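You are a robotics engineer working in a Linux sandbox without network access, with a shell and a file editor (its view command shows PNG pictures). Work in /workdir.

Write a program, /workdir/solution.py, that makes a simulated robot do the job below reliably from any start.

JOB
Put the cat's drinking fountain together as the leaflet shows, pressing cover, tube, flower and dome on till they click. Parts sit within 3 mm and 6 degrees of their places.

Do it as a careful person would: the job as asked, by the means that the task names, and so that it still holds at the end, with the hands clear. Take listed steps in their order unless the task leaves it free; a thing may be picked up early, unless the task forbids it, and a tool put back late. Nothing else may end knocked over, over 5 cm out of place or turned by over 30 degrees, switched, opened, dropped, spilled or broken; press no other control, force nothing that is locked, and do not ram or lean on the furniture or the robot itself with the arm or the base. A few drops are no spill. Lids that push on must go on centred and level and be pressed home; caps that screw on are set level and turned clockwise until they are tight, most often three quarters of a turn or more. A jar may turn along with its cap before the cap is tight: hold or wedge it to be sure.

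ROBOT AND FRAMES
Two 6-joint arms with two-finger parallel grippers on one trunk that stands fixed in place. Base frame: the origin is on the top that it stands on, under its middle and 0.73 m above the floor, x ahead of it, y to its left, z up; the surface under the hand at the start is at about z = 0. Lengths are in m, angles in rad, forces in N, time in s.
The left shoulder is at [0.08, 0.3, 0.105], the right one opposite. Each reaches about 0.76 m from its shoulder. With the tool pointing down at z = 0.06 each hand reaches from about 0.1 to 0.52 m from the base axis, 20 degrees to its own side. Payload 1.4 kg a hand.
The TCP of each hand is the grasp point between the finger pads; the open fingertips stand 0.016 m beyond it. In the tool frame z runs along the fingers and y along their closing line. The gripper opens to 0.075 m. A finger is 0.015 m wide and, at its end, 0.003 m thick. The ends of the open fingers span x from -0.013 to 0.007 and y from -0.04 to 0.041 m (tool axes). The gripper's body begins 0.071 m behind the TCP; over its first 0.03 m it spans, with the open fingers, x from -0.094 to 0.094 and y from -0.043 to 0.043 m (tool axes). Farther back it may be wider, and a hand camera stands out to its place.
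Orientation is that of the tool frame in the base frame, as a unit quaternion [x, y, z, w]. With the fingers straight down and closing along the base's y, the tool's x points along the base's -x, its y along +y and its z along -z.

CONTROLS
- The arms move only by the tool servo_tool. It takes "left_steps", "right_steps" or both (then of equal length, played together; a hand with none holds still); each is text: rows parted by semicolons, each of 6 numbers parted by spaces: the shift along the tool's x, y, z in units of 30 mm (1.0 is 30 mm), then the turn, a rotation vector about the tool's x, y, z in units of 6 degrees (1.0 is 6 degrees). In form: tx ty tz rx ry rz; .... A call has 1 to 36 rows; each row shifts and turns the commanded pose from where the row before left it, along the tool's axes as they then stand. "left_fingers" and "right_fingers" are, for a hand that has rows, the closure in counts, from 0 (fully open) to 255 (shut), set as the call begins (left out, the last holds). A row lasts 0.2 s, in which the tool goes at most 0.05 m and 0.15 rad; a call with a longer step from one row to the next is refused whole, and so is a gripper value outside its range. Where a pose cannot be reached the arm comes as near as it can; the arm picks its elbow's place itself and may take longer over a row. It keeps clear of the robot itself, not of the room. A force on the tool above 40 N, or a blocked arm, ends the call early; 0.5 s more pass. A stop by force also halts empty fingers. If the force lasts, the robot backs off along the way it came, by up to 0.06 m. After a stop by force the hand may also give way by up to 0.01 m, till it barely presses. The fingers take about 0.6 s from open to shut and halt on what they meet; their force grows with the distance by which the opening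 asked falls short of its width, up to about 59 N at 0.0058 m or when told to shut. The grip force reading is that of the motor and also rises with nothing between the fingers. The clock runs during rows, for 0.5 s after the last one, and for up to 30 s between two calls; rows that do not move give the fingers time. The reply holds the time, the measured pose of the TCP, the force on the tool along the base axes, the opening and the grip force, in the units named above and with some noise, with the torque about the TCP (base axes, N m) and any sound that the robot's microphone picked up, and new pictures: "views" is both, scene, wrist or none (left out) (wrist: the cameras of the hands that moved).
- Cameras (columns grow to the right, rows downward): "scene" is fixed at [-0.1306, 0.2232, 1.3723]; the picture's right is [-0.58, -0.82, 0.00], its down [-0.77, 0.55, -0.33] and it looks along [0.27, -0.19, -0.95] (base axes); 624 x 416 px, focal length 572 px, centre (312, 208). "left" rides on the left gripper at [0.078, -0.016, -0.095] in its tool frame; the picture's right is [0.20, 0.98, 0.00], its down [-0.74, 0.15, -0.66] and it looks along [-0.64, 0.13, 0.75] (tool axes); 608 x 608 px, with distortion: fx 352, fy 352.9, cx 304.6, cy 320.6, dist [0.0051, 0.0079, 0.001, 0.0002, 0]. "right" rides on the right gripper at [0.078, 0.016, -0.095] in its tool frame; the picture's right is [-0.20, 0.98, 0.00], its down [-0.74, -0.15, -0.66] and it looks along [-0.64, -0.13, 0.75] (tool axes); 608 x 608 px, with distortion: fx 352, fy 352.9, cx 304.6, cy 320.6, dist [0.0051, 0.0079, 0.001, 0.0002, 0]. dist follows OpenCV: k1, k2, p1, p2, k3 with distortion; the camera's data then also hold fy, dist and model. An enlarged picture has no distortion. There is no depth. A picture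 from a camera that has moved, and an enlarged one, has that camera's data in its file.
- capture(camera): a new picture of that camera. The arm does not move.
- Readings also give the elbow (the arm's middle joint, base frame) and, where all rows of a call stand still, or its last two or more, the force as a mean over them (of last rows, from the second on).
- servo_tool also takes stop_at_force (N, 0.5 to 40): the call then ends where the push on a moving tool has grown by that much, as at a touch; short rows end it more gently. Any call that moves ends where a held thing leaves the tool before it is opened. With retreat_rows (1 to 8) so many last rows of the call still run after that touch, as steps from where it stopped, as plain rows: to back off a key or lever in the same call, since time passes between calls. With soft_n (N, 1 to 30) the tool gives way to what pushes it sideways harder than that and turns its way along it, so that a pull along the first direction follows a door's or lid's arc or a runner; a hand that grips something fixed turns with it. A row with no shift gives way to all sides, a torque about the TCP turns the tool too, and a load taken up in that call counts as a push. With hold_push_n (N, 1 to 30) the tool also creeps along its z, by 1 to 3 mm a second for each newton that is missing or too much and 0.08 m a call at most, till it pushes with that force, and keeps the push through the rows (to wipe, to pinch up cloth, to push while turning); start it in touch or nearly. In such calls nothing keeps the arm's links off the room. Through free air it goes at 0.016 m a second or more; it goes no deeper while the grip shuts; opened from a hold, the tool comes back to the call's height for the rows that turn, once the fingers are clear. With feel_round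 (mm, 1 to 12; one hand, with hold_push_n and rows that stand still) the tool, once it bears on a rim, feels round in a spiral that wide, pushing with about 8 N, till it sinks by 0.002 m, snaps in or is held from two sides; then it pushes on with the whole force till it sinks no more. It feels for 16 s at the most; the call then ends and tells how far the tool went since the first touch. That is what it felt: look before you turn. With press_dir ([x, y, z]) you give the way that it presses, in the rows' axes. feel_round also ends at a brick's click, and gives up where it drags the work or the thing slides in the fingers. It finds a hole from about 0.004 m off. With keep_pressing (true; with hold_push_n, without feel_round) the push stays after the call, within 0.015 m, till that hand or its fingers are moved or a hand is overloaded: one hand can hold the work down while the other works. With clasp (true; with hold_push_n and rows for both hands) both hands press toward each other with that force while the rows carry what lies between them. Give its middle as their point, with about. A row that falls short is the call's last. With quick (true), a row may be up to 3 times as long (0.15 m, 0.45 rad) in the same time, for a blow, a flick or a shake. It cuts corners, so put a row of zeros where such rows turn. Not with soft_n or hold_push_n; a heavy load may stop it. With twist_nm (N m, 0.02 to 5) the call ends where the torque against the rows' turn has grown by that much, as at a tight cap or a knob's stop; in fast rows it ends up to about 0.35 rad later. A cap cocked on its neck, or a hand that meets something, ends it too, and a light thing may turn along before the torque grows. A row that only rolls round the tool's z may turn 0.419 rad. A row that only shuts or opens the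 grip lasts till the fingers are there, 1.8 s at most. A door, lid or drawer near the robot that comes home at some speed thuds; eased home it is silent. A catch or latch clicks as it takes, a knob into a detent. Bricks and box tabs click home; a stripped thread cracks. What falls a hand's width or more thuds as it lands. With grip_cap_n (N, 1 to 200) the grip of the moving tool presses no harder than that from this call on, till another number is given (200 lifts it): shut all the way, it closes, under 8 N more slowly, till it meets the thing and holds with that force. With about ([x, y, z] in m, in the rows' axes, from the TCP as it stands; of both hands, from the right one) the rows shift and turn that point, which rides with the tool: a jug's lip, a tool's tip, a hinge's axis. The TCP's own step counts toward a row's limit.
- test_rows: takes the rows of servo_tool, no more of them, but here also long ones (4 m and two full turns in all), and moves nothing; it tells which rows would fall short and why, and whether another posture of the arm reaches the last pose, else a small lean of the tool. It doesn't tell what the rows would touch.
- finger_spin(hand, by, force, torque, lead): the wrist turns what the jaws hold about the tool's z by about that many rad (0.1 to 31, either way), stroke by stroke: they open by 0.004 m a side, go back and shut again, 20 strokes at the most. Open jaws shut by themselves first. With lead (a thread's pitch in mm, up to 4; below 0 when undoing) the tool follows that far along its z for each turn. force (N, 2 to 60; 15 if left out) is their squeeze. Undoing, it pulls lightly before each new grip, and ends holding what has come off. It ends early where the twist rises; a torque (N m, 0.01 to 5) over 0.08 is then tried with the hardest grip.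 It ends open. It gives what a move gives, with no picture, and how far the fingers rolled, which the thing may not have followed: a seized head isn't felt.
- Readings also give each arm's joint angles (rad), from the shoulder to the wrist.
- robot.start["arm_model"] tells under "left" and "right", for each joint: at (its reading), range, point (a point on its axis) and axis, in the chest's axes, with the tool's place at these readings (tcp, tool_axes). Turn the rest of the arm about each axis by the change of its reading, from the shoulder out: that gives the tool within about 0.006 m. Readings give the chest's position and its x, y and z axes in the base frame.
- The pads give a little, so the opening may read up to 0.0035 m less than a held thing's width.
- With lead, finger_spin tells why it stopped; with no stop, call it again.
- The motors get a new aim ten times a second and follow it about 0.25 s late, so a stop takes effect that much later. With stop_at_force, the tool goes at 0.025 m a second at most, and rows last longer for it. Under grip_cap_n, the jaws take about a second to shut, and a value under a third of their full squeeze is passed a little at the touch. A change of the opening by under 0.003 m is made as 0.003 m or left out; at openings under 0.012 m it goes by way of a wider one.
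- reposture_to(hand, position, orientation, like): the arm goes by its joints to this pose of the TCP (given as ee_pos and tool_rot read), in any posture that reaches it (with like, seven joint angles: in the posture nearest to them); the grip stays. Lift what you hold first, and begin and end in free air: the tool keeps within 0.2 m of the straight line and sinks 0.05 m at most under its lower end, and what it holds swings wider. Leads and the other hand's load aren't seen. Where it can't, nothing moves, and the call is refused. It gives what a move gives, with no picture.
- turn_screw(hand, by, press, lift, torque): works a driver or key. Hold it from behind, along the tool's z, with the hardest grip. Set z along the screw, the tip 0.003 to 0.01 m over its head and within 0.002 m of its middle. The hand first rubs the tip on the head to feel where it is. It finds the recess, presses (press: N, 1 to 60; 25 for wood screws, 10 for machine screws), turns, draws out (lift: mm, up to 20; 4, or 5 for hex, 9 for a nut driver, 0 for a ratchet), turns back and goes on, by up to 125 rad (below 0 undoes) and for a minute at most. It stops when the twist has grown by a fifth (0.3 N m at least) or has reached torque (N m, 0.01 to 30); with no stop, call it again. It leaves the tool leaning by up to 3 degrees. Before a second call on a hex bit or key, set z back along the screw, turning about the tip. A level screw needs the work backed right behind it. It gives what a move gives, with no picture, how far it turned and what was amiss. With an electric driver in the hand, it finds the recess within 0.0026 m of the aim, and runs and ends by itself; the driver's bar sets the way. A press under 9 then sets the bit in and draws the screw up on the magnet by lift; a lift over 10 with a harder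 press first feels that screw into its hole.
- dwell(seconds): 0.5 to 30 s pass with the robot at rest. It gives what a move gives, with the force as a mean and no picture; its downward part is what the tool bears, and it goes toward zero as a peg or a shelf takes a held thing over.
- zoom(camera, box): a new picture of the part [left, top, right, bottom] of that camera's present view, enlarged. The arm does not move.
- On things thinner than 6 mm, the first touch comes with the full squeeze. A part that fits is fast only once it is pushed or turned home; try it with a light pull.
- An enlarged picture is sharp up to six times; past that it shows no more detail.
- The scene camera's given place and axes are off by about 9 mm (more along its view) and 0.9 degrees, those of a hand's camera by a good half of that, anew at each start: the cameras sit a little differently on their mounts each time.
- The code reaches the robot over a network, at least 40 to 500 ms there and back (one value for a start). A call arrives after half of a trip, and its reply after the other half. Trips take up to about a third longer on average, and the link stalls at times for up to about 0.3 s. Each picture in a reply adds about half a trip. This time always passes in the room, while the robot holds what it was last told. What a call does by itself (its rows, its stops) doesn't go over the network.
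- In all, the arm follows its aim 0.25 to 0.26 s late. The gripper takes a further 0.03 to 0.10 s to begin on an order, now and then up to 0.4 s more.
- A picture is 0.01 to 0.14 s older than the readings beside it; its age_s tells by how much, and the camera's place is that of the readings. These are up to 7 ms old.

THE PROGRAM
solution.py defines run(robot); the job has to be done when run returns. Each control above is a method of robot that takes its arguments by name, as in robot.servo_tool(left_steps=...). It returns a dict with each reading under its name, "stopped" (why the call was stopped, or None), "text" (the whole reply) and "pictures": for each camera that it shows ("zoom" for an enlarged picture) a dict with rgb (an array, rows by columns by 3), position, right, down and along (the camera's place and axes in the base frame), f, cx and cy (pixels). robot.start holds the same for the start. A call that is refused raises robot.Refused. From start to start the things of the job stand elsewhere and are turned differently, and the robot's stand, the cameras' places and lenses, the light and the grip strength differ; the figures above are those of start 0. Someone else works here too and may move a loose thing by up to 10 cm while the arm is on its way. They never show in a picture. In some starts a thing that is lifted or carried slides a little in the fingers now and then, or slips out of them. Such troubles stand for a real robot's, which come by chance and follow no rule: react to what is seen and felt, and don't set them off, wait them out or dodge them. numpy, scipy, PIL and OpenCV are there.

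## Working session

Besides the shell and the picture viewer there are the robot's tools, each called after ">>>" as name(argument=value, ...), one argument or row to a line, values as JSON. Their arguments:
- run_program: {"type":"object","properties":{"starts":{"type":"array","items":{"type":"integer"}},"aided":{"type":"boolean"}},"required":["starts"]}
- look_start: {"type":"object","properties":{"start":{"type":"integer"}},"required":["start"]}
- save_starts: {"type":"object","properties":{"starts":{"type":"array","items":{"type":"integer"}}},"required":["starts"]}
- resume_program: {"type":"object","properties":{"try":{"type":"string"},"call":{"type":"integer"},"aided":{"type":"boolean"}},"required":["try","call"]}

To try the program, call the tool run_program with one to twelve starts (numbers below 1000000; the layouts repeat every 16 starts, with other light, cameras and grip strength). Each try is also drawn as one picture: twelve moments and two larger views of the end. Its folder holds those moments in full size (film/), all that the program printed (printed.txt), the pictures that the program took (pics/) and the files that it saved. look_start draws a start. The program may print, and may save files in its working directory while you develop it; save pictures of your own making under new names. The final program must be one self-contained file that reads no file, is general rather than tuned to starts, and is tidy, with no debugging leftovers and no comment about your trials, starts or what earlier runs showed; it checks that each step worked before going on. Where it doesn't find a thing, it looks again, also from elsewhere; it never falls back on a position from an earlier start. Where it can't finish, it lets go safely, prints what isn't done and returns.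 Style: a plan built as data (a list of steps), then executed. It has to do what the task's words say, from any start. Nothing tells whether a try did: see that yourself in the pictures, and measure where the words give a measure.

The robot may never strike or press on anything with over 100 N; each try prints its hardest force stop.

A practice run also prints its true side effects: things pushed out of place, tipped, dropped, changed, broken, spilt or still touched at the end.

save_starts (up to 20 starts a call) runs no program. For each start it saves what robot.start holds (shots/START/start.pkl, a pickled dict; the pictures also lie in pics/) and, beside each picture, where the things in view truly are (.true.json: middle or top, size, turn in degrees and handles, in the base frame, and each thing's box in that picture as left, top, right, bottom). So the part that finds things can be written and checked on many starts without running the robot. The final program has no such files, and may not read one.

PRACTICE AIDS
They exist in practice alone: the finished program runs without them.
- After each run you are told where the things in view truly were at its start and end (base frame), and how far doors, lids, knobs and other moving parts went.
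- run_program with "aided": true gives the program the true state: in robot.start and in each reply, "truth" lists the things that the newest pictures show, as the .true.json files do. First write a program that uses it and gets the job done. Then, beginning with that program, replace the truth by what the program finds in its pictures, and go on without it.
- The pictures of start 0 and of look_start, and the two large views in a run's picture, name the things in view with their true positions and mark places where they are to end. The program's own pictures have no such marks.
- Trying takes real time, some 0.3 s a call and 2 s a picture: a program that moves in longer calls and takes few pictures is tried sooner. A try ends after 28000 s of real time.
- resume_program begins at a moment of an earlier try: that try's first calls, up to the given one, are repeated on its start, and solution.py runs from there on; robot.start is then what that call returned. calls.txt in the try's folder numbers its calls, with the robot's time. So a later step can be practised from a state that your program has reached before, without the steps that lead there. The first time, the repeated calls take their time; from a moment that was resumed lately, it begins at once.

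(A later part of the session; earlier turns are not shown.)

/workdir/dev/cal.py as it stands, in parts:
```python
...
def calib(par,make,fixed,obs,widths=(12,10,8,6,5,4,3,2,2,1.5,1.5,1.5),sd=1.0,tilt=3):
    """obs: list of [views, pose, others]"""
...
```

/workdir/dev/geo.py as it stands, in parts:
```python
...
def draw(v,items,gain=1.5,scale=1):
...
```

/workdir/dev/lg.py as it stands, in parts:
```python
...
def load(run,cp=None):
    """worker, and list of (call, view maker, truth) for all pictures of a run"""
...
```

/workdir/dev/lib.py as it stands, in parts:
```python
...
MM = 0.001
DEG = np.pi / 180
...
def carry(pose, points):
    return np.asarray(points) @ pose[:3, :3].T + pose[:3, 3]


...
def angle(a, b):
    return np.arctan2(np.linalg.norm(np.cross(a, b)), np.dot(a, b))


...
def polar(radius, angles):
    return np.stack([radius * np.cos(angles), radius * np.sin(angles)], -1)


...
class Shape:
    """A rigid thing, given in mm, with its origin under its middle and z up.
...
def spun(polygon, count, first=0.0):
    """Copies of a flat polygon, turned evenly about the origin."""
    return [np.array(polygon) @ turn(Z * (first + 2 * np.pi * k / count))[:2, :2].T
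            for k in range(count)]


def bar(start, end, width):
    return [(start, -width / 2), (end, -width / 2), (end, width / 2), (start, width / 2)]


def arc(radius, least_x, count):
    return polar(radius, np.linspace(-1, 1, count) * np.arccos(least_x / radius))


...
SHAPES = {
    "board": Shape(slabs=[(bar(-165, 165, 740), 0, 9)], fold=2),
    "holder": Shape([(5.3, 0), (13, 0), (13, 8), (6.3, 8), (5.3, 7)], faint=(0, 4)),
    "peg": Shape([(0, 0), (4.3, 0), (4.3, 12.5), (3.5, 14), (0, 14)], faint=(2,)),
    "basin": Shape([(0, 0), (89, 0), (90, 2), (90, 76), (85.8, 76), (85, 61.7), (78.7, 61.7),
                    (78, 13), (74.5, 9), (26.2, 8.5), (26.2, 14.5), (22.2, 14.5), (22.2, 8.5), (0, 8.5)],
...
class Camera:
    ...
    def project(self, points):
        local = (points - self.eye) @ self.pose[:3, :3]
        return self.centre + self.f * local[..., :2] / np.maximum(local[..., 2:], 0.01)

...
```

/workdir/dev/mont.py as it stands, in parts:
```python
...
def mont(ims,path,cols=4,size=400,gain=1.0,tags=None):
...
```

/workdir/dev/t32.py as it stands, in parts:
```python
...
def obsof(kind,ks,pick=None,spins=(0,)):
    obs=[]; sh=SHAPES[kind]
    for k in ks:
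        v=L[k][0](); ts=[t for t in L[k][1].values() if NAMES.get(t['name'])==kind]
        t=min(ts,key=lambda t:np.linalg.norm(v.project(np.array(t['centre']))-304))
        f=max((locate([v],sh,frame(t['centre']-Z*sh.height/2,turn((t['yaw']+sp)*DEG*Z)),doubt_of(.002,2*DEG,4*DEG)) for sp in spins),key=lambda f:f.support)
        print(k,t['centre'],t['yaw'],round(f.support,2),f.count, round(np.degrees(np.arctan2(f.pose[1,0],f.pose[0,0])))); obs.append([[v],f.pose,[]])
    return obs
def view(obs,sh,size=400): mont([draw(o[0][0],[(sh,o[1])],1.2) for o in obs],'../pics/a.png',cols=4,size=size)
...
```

View /workdir/pics/a.png

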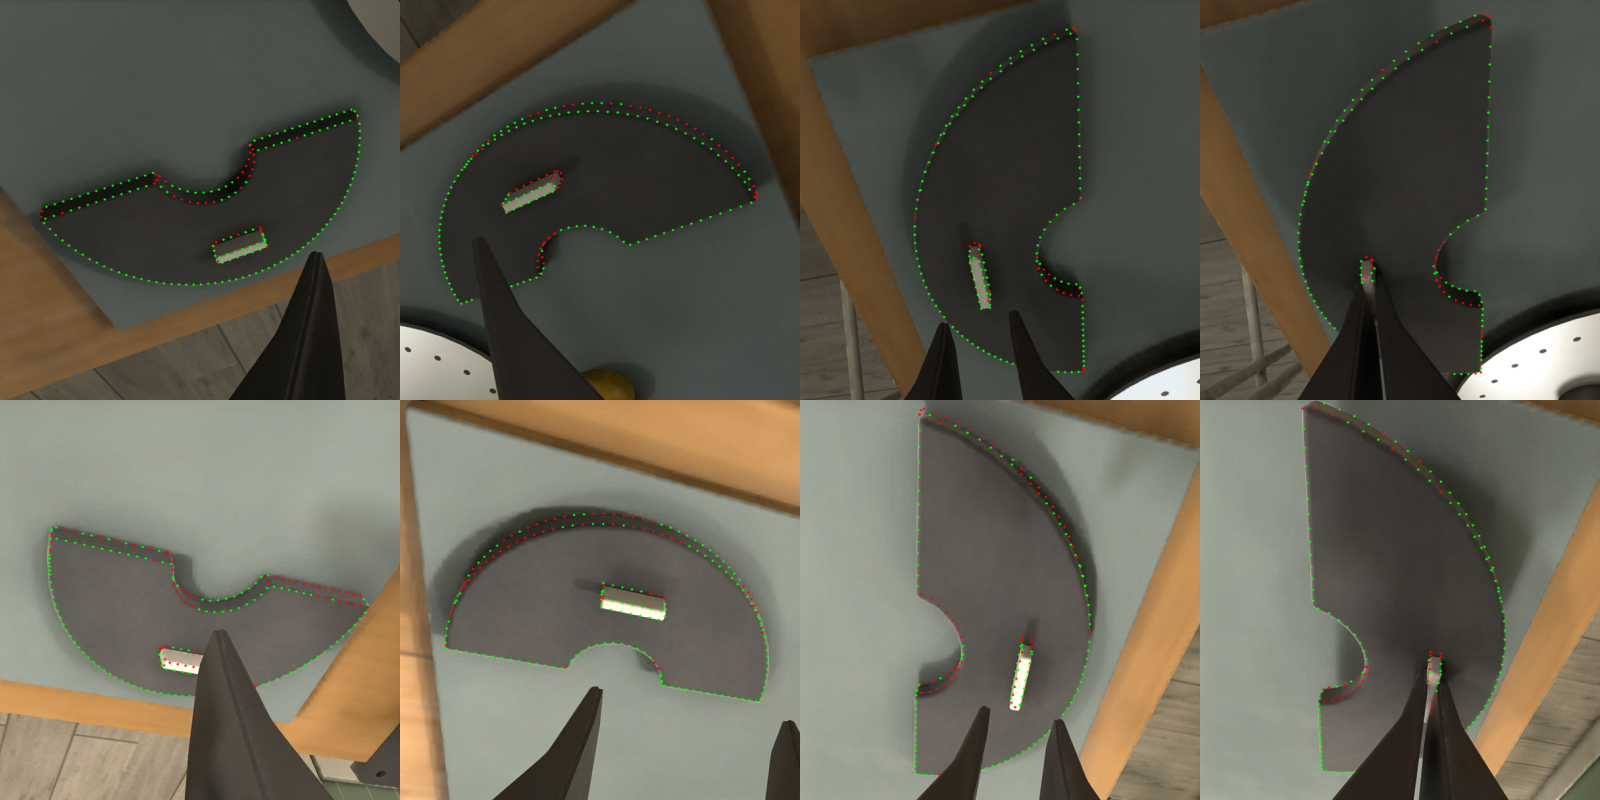

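```bash
cd /workdir/dev && cat > t33.py <<'E'
from t32 import *
obs=obsof('filter',[505,508,518,525,580,583,593,599,528,602],spins=(0,))
def mk(p):
    ring=np.vstack([arc(p['R'],p['x'],25),arc(p['r'],p['x'],13)[::-1]])-[37,0]
    return Shape(slabs=[(ring,p['z0'],p['h']),(bar(p['t0'],p['t1'],p['w']),p['h'],p['H'])],fold=1)
par=calib(dict(R=70.5,x=3.8,r=21.8,z0=0.,h=8.6,t0=6,t1=10,w=24,H=20),mk,['R','H'],obs,widths=(8,6,5,4,3,3,2,2,1.5,1.5),sd=1.5)
ks=[700,703,708,714,717,778,781,784,787,790,798]
obs=obsof('flower',ks,spins=(0,10,20,30,40,50))
def mk(p):
    half=[(p['x%d'%k],p['y%d'%k]) for k in range(4)]
    pet=[(x,-y) for x,y in half]+half[::-1]
    return Shape([(p['r'],0),(p['R'],0),(p['R'],p['H']),(p['r'],p['H'])],slabs=[(q,p['z0'],p['z1']) for q in spun(pet,6)],fold=6)
par=calib(dict(r=5,R=12,H=26,z0=8.5,z1=11.5,x0=11,y0=4.5,x1=22,y1=10.5,x2=31,y2=9.5,x3=37,y3=4),mk,['H','x3','x0'],obs,widths=(8,6,5,4,3,3,2,2,1.5,1.5),sd=1.5)
for o,k in zip(obs,ks): print(k,carry(o[1],Z*.013)/MM,angle(o[1][:3,2],Z)/DEG)
view(obs[1:9],mk(par))
E
python t33.py | tail -25
```

```text
602 [0.371, 0.022, 0.102] 100.0 0.54 100.2522553186383 100
   x=3.71(0.05), r=21.82(0.04), z0=-0.12(0.10), h=8.63(0.08), t0=6.16(0.04), t1=9.90(0.04), w=24.13(0.10) [0.78 0.68 0.76 0.63 0.65 0.68 0.55 0.62 0.54 0.57]
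700 [0.094, 0.08, 0.013] 105.0 0.6 317.2094282493415 104
703 [0.094, 0.08, 0.013] 105.0 0.56 356.8468224660587 104
708 [0.094, 0.08, 0.013] 105.0 0.53 323.2960975178611 165
714 [0.095, 0.082, 0.038] 105.0 0.52 258.5569782539019 164
717 [0.374, -0.016, 0.142] 90.0 0.51 250.4102097497709 150
778 [0.375, -0.015, 0.12] 90.0 0.53 313.64440335057765 150
781 [0.375, -0.015, 0.12] 90.0 0.54 353.2218350890273 90
784 [0.375, -0.015, 0.12] 90.0 0.56 349.28866576241626 90
787 [0.375, -0.015, 0.12] 90.0 0.53 293.1887016927251 90
790 [0.375, -0.015, 0.12] 90.0 0.53 296.0652310882956 90
798 [0.375, -0.015, 0.12] 90.0 0.6 317.31674461863906 90
   r=4.92(0.01), R=12.04(0.01), z0=8.52(0.02), z1=10.45(0.01), y0=4.91(0.01), x1=22.05(0.03), y1=10.45(0.01), x2=31.02(0.03), y2=9.42(0.01), y3=3.96(0.02) [0.78 0.69 0.69 0.71 0.67 0.67 0.69 0.75 0.64 0.71 0.74]
700 [93.89 79.07 13.77] 0.4385870918004349
703 [93.48 80.41 12.77] 0.13138904260739653
708 [94.44 80.41 13.27] 0.29329819746883196
714 [94.11 81.9  37.92] 0.3186717969825591
717 [374.78 -15.45 143.21] 0.9682198015057971
778 [375.38 -14.8  121.71] 0.4788997420701903
781 [374.18 -16.86 121.85] 0.45225233830919315
784 [376.31 -15.65 122.37] 0.4816106475914695
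787 [373.99 -14.05 121.09] 0.27316765186897307
790 [374.06 -15.25 121.45] 0.549507974811586
798 [374.02 -15.33 120.91] 0.22339251023476725
```

View /workdir/pics/a.png

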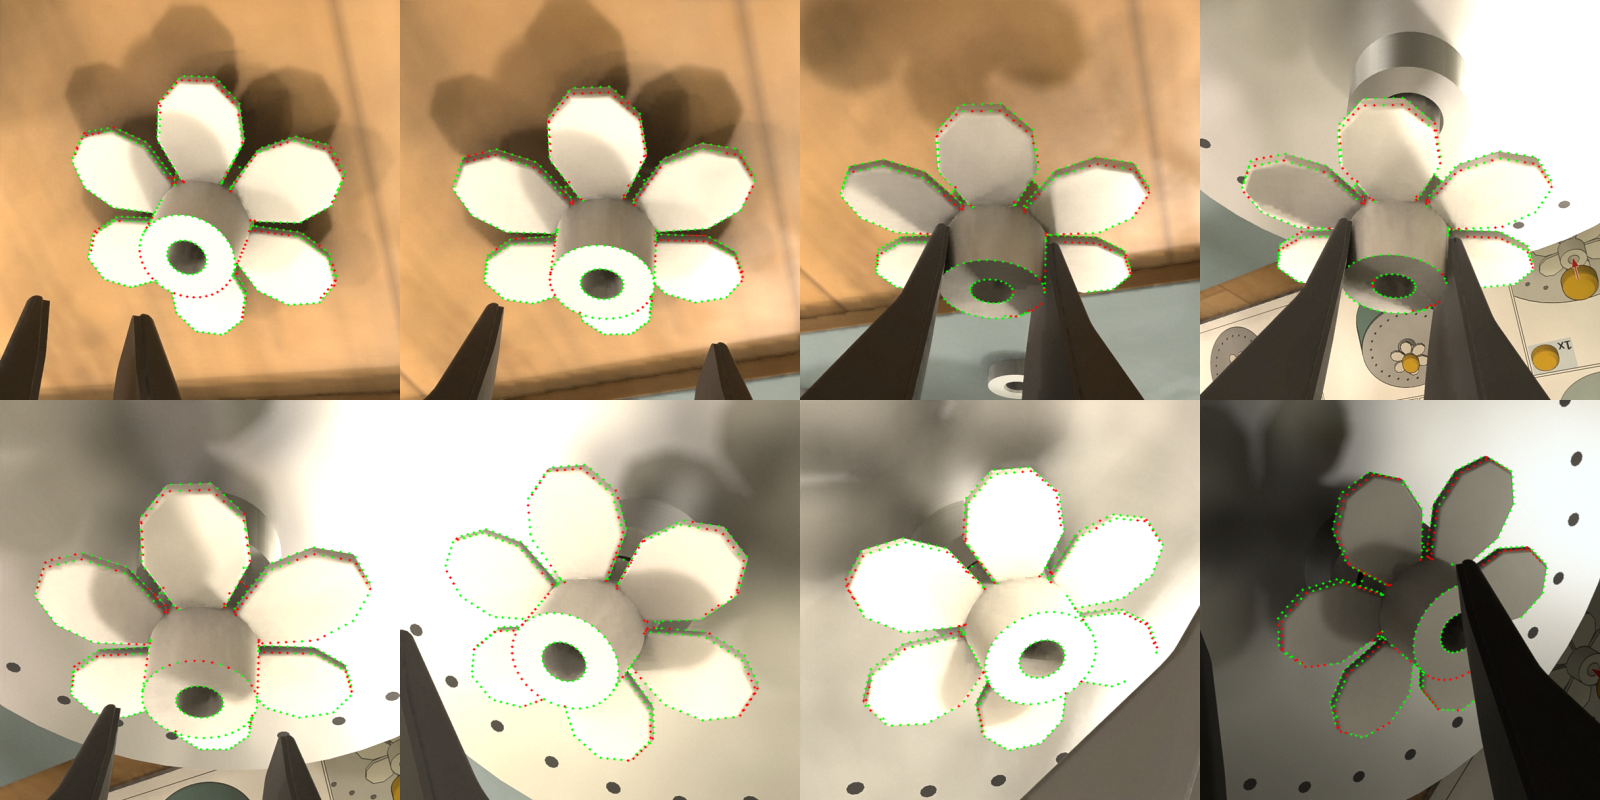

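```bash
cd /workdir/dev && cat > t34.py <<'E'
from t32 import *
ks=[700,703,708,714,717,778,790,798]
import copy
def mk(p):
    half=[(p['x%d'%k],p['y%d'%k]) for k in range(4)]
    pet=[(x,-y) for x,y in half]+half[::-1]
    return Shape([(p['r'],0),(p['R'],0),(p['R'],p['H']),(p['r'],p['H'])],slabs=[(q,p['z0'],p['z1']) for q in spun(pet,6)],fold=6)
base=dict(r=4.95,R=12,H=26,z0=8.5,z1=10.5,x0=11,y0=4.9,x1=22,y1=10.45,x2=31,y2=9.4,x3=37,y3=4)
SHAPES['flower']=mk(base)
obs=obsof('flower',ks,spins=(0,))
for z0,z1 in (8,11),(8.5,11.3),(7.7,10.5):
    o=[[a,b.copy(),c] for a,b,c in obs]
    par=calib({**base,'z0':z0,'z1':z1},mk,['H','x3','x0'],o,widths=(3,3,2,2,1.5,1.5,1.5),sd=1.5)
v=o[2][0][0]; T=o[2][1]; c=v.project(carry(T,[.03,0,.01])).astype(int)
ims=[]
for k in range(0,6):
    c=v.project(carry(T,[*polar(.028,k*np.pi/3),.01])).astype(int); sl=np.s_[4*max(c[1]-65,0):4*(c[1]+65),4*max(c[0]-65,0):4*(c[0]+65)]
    ims.append(draw(v,[(mk(par),T)],1,4)[sl])
mont(ims,'../pics/a.png',cols=3,size=400)
E
python t34.py | tail -3
```

```text
   r=4.92(0.01), R=12.04(0.01), z0=8.46(0.02), z1=10.50(0.01), y0=4.88(0.02), x1=22.09(0.04), y1=10.44(0.01), x2=31.03(0.03), y2=9.42(0.02), y3=3.96(0.02) [0.78 0.7  0.7  0.72 0.67 0.67 0.7  0.74]
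   r=4.93(0.01), R=12.06(0.01), z0=8.43(0.02), z1=11.29(0.02), y0=4.89(0.02), x1=22.03(0.05), y1=10.39(0.02), x2=31.07(0.04), y2=9.37(0.02), y3=3.95(0.03) [0.54 0.6  0.51 0.59 0.55 0.48 0.46 0.48]
   r=4.92(0.01), R=12.04(0.01), z0=8.49(0.02), z1=10.48(0.01), y0=4.89(0.02), x1=22.07(0.03), y1=10.46(0.01), x2=31.02(0.03), y2=9.43(0.02), y3=3.96(0.02) [0.78 0.7  0.69 0.73 0.67 0.67 0.71 0.74]
```

View /workdir/pics/a.png

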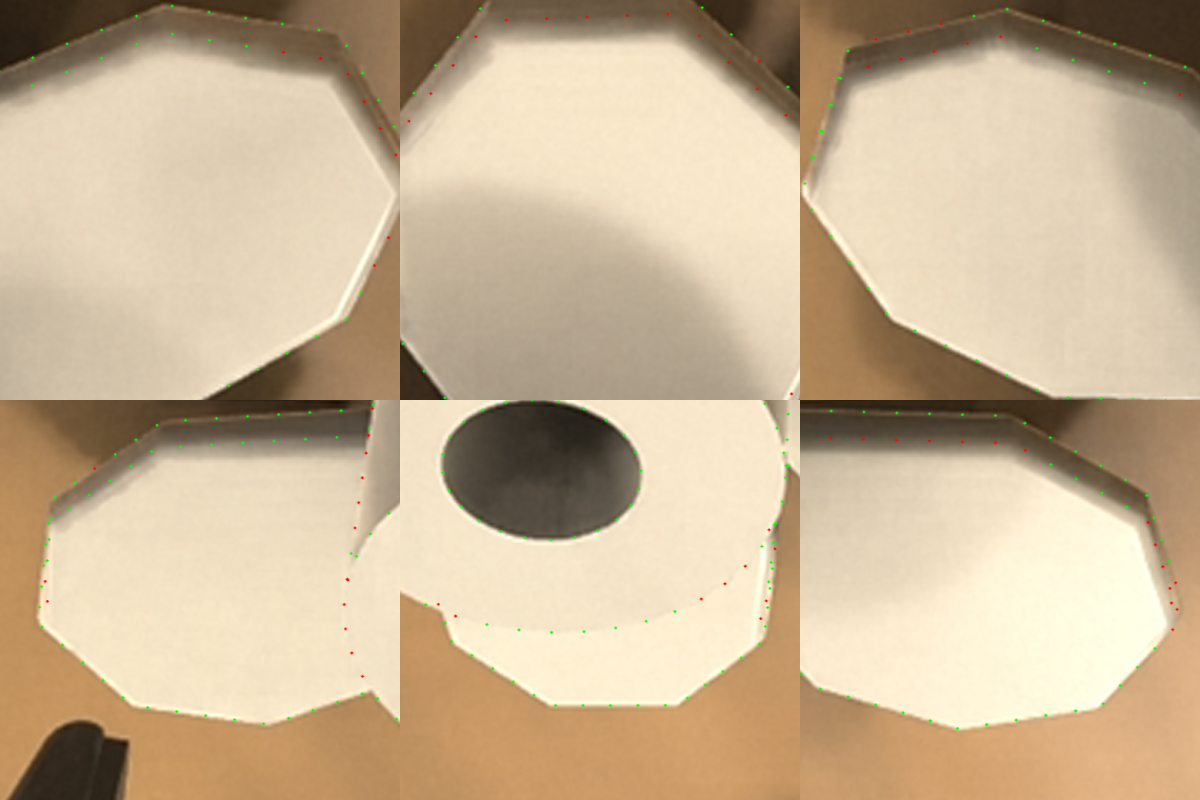

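```bash
cd /workdir && df -h . | tail -1; du -sh runs; ls runs/034_start1/pics | head -6; ls runs/034_start1/pics | wc -l; du -sh runs/034_start1/pics; grep -E 'dome|spout' all.txt | awk '{print $1,$2,$(NF-2)}' | sort | uniq -c; cd dev; python - <<'E'
import pickle
log=pickle.load(open('/workdir/runs/029_start1/log.pkl','rb'))
print([(i+329,r['right_finger_gap'],r['right_grip_force'],r['left_finger_gap'],r['left_grip_force']) for i,(n,kw,r) in enumerate(log[:50]) if n=='servo_tool'][3:])
print([ (n,list(r.keys())) for n,kw,r in log[5:7]])
E
```

```text
/dev/vda        252G  3.4G   78G   5% /
1.4G	runs
515_zoom.json
515_zoom.png
518_zoom.json
518_zoom.png
521_zoom.json
521_zoom.png
196
39M	runs/034_start1/pics
     15 flower dome 0
      1 flower dome 20
     13 flower spout 0
      1 flower spout 23
[(335, 0.0236, 0.1, 0.056, 0.2), (336, 0.0236, 0.1, 0.056, 0.8), (337, 0.0236, 0.2, 0.056, 0.7), (339, 0.0236, 0.2, 0.056, 0.5), (342, 0.0236, 0.0, 0.056, 0.7), (343, 0.0236, 0.1, 0.056, 0.7), (344, 0.0236, 0.2, 0.056, 0.7), (345, 0.0236, 0.1, 0.056, 0.6), (348, 0.0236, 0.1, 0.056, 0.3), (351, 0.0236, 0.2, 0.056, 1.2), (352, 0.0236, 0.1, 0.0562, 1.5), (353, 0.0236, 0.0, 0.0661, 0.1), (354, 0.0236, 0.2, 0.0661, 0.0), (358, 0.0236, 0.0, 0.0661, 0.0), (359, 0.0236, 0.1, 0.0661, 0.0), (362, 0.0236, 0.0, 0.0661, 0.0), (364, 0.0236, 0.1, 0.032, 0.0), (366, 0.0236, 0.0, 0.032, 0.1), (367, 0.0236, 0.1, 0.032, 0.0), (368, 0.0236, 0.1, 0.032, 0.0), (370, 0.0236, 0.1, 0.032, 0.2), (371, 0.0236, 0.1, 0.032, 0.1), (372, 0.0236, 0.0, 0.032, 0.1), (373, 0.0236, 0.0, 0.0149, 21.3), (374, 0.0236, 0.0, 0.0149, 21.3), (377, 0.0236, 0.1, 0.0149, 21.7)]
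[('servo_tool', ['stopped', 'text', 'time', 'left_ee_pos', 'left_tool_rot', 'left_contact_force', 'left_ft_torque', 'left_finger_gap', 'left_grip_force', 'left_joint angles', 'left_elbow', 'right_ee_pos', 'right_tool_rot', 'right_contact_force', 'right_ft_torque', 'right_finger_gap', 'right_grip_force', 'right_joint angles', 'right_elbow', "left joints allow a turn about the tool's z of", 'chest position', 'chest axes', 'truth', 'pictures']), ('servo_tool', ['stopped', 'text', 'time', 'left_ee_pos', 'left_tool_rot', 'left_contact_force', 'left_ft_torque', 'left_finger_gap', 'left_grip_force', 'left_joint angles', 'left_elbow', 'right_ee_pos', 'right_tool_rot', 'right_contact_force', 'right_ft_torque', 'right_finger_gap', 'right_grip_force', 'right_joint angles', 'right_elbow', "left joints allow a turn about the tool's z of", 'chest position', 'chest axes', 'truth', 'pictures'])]
```

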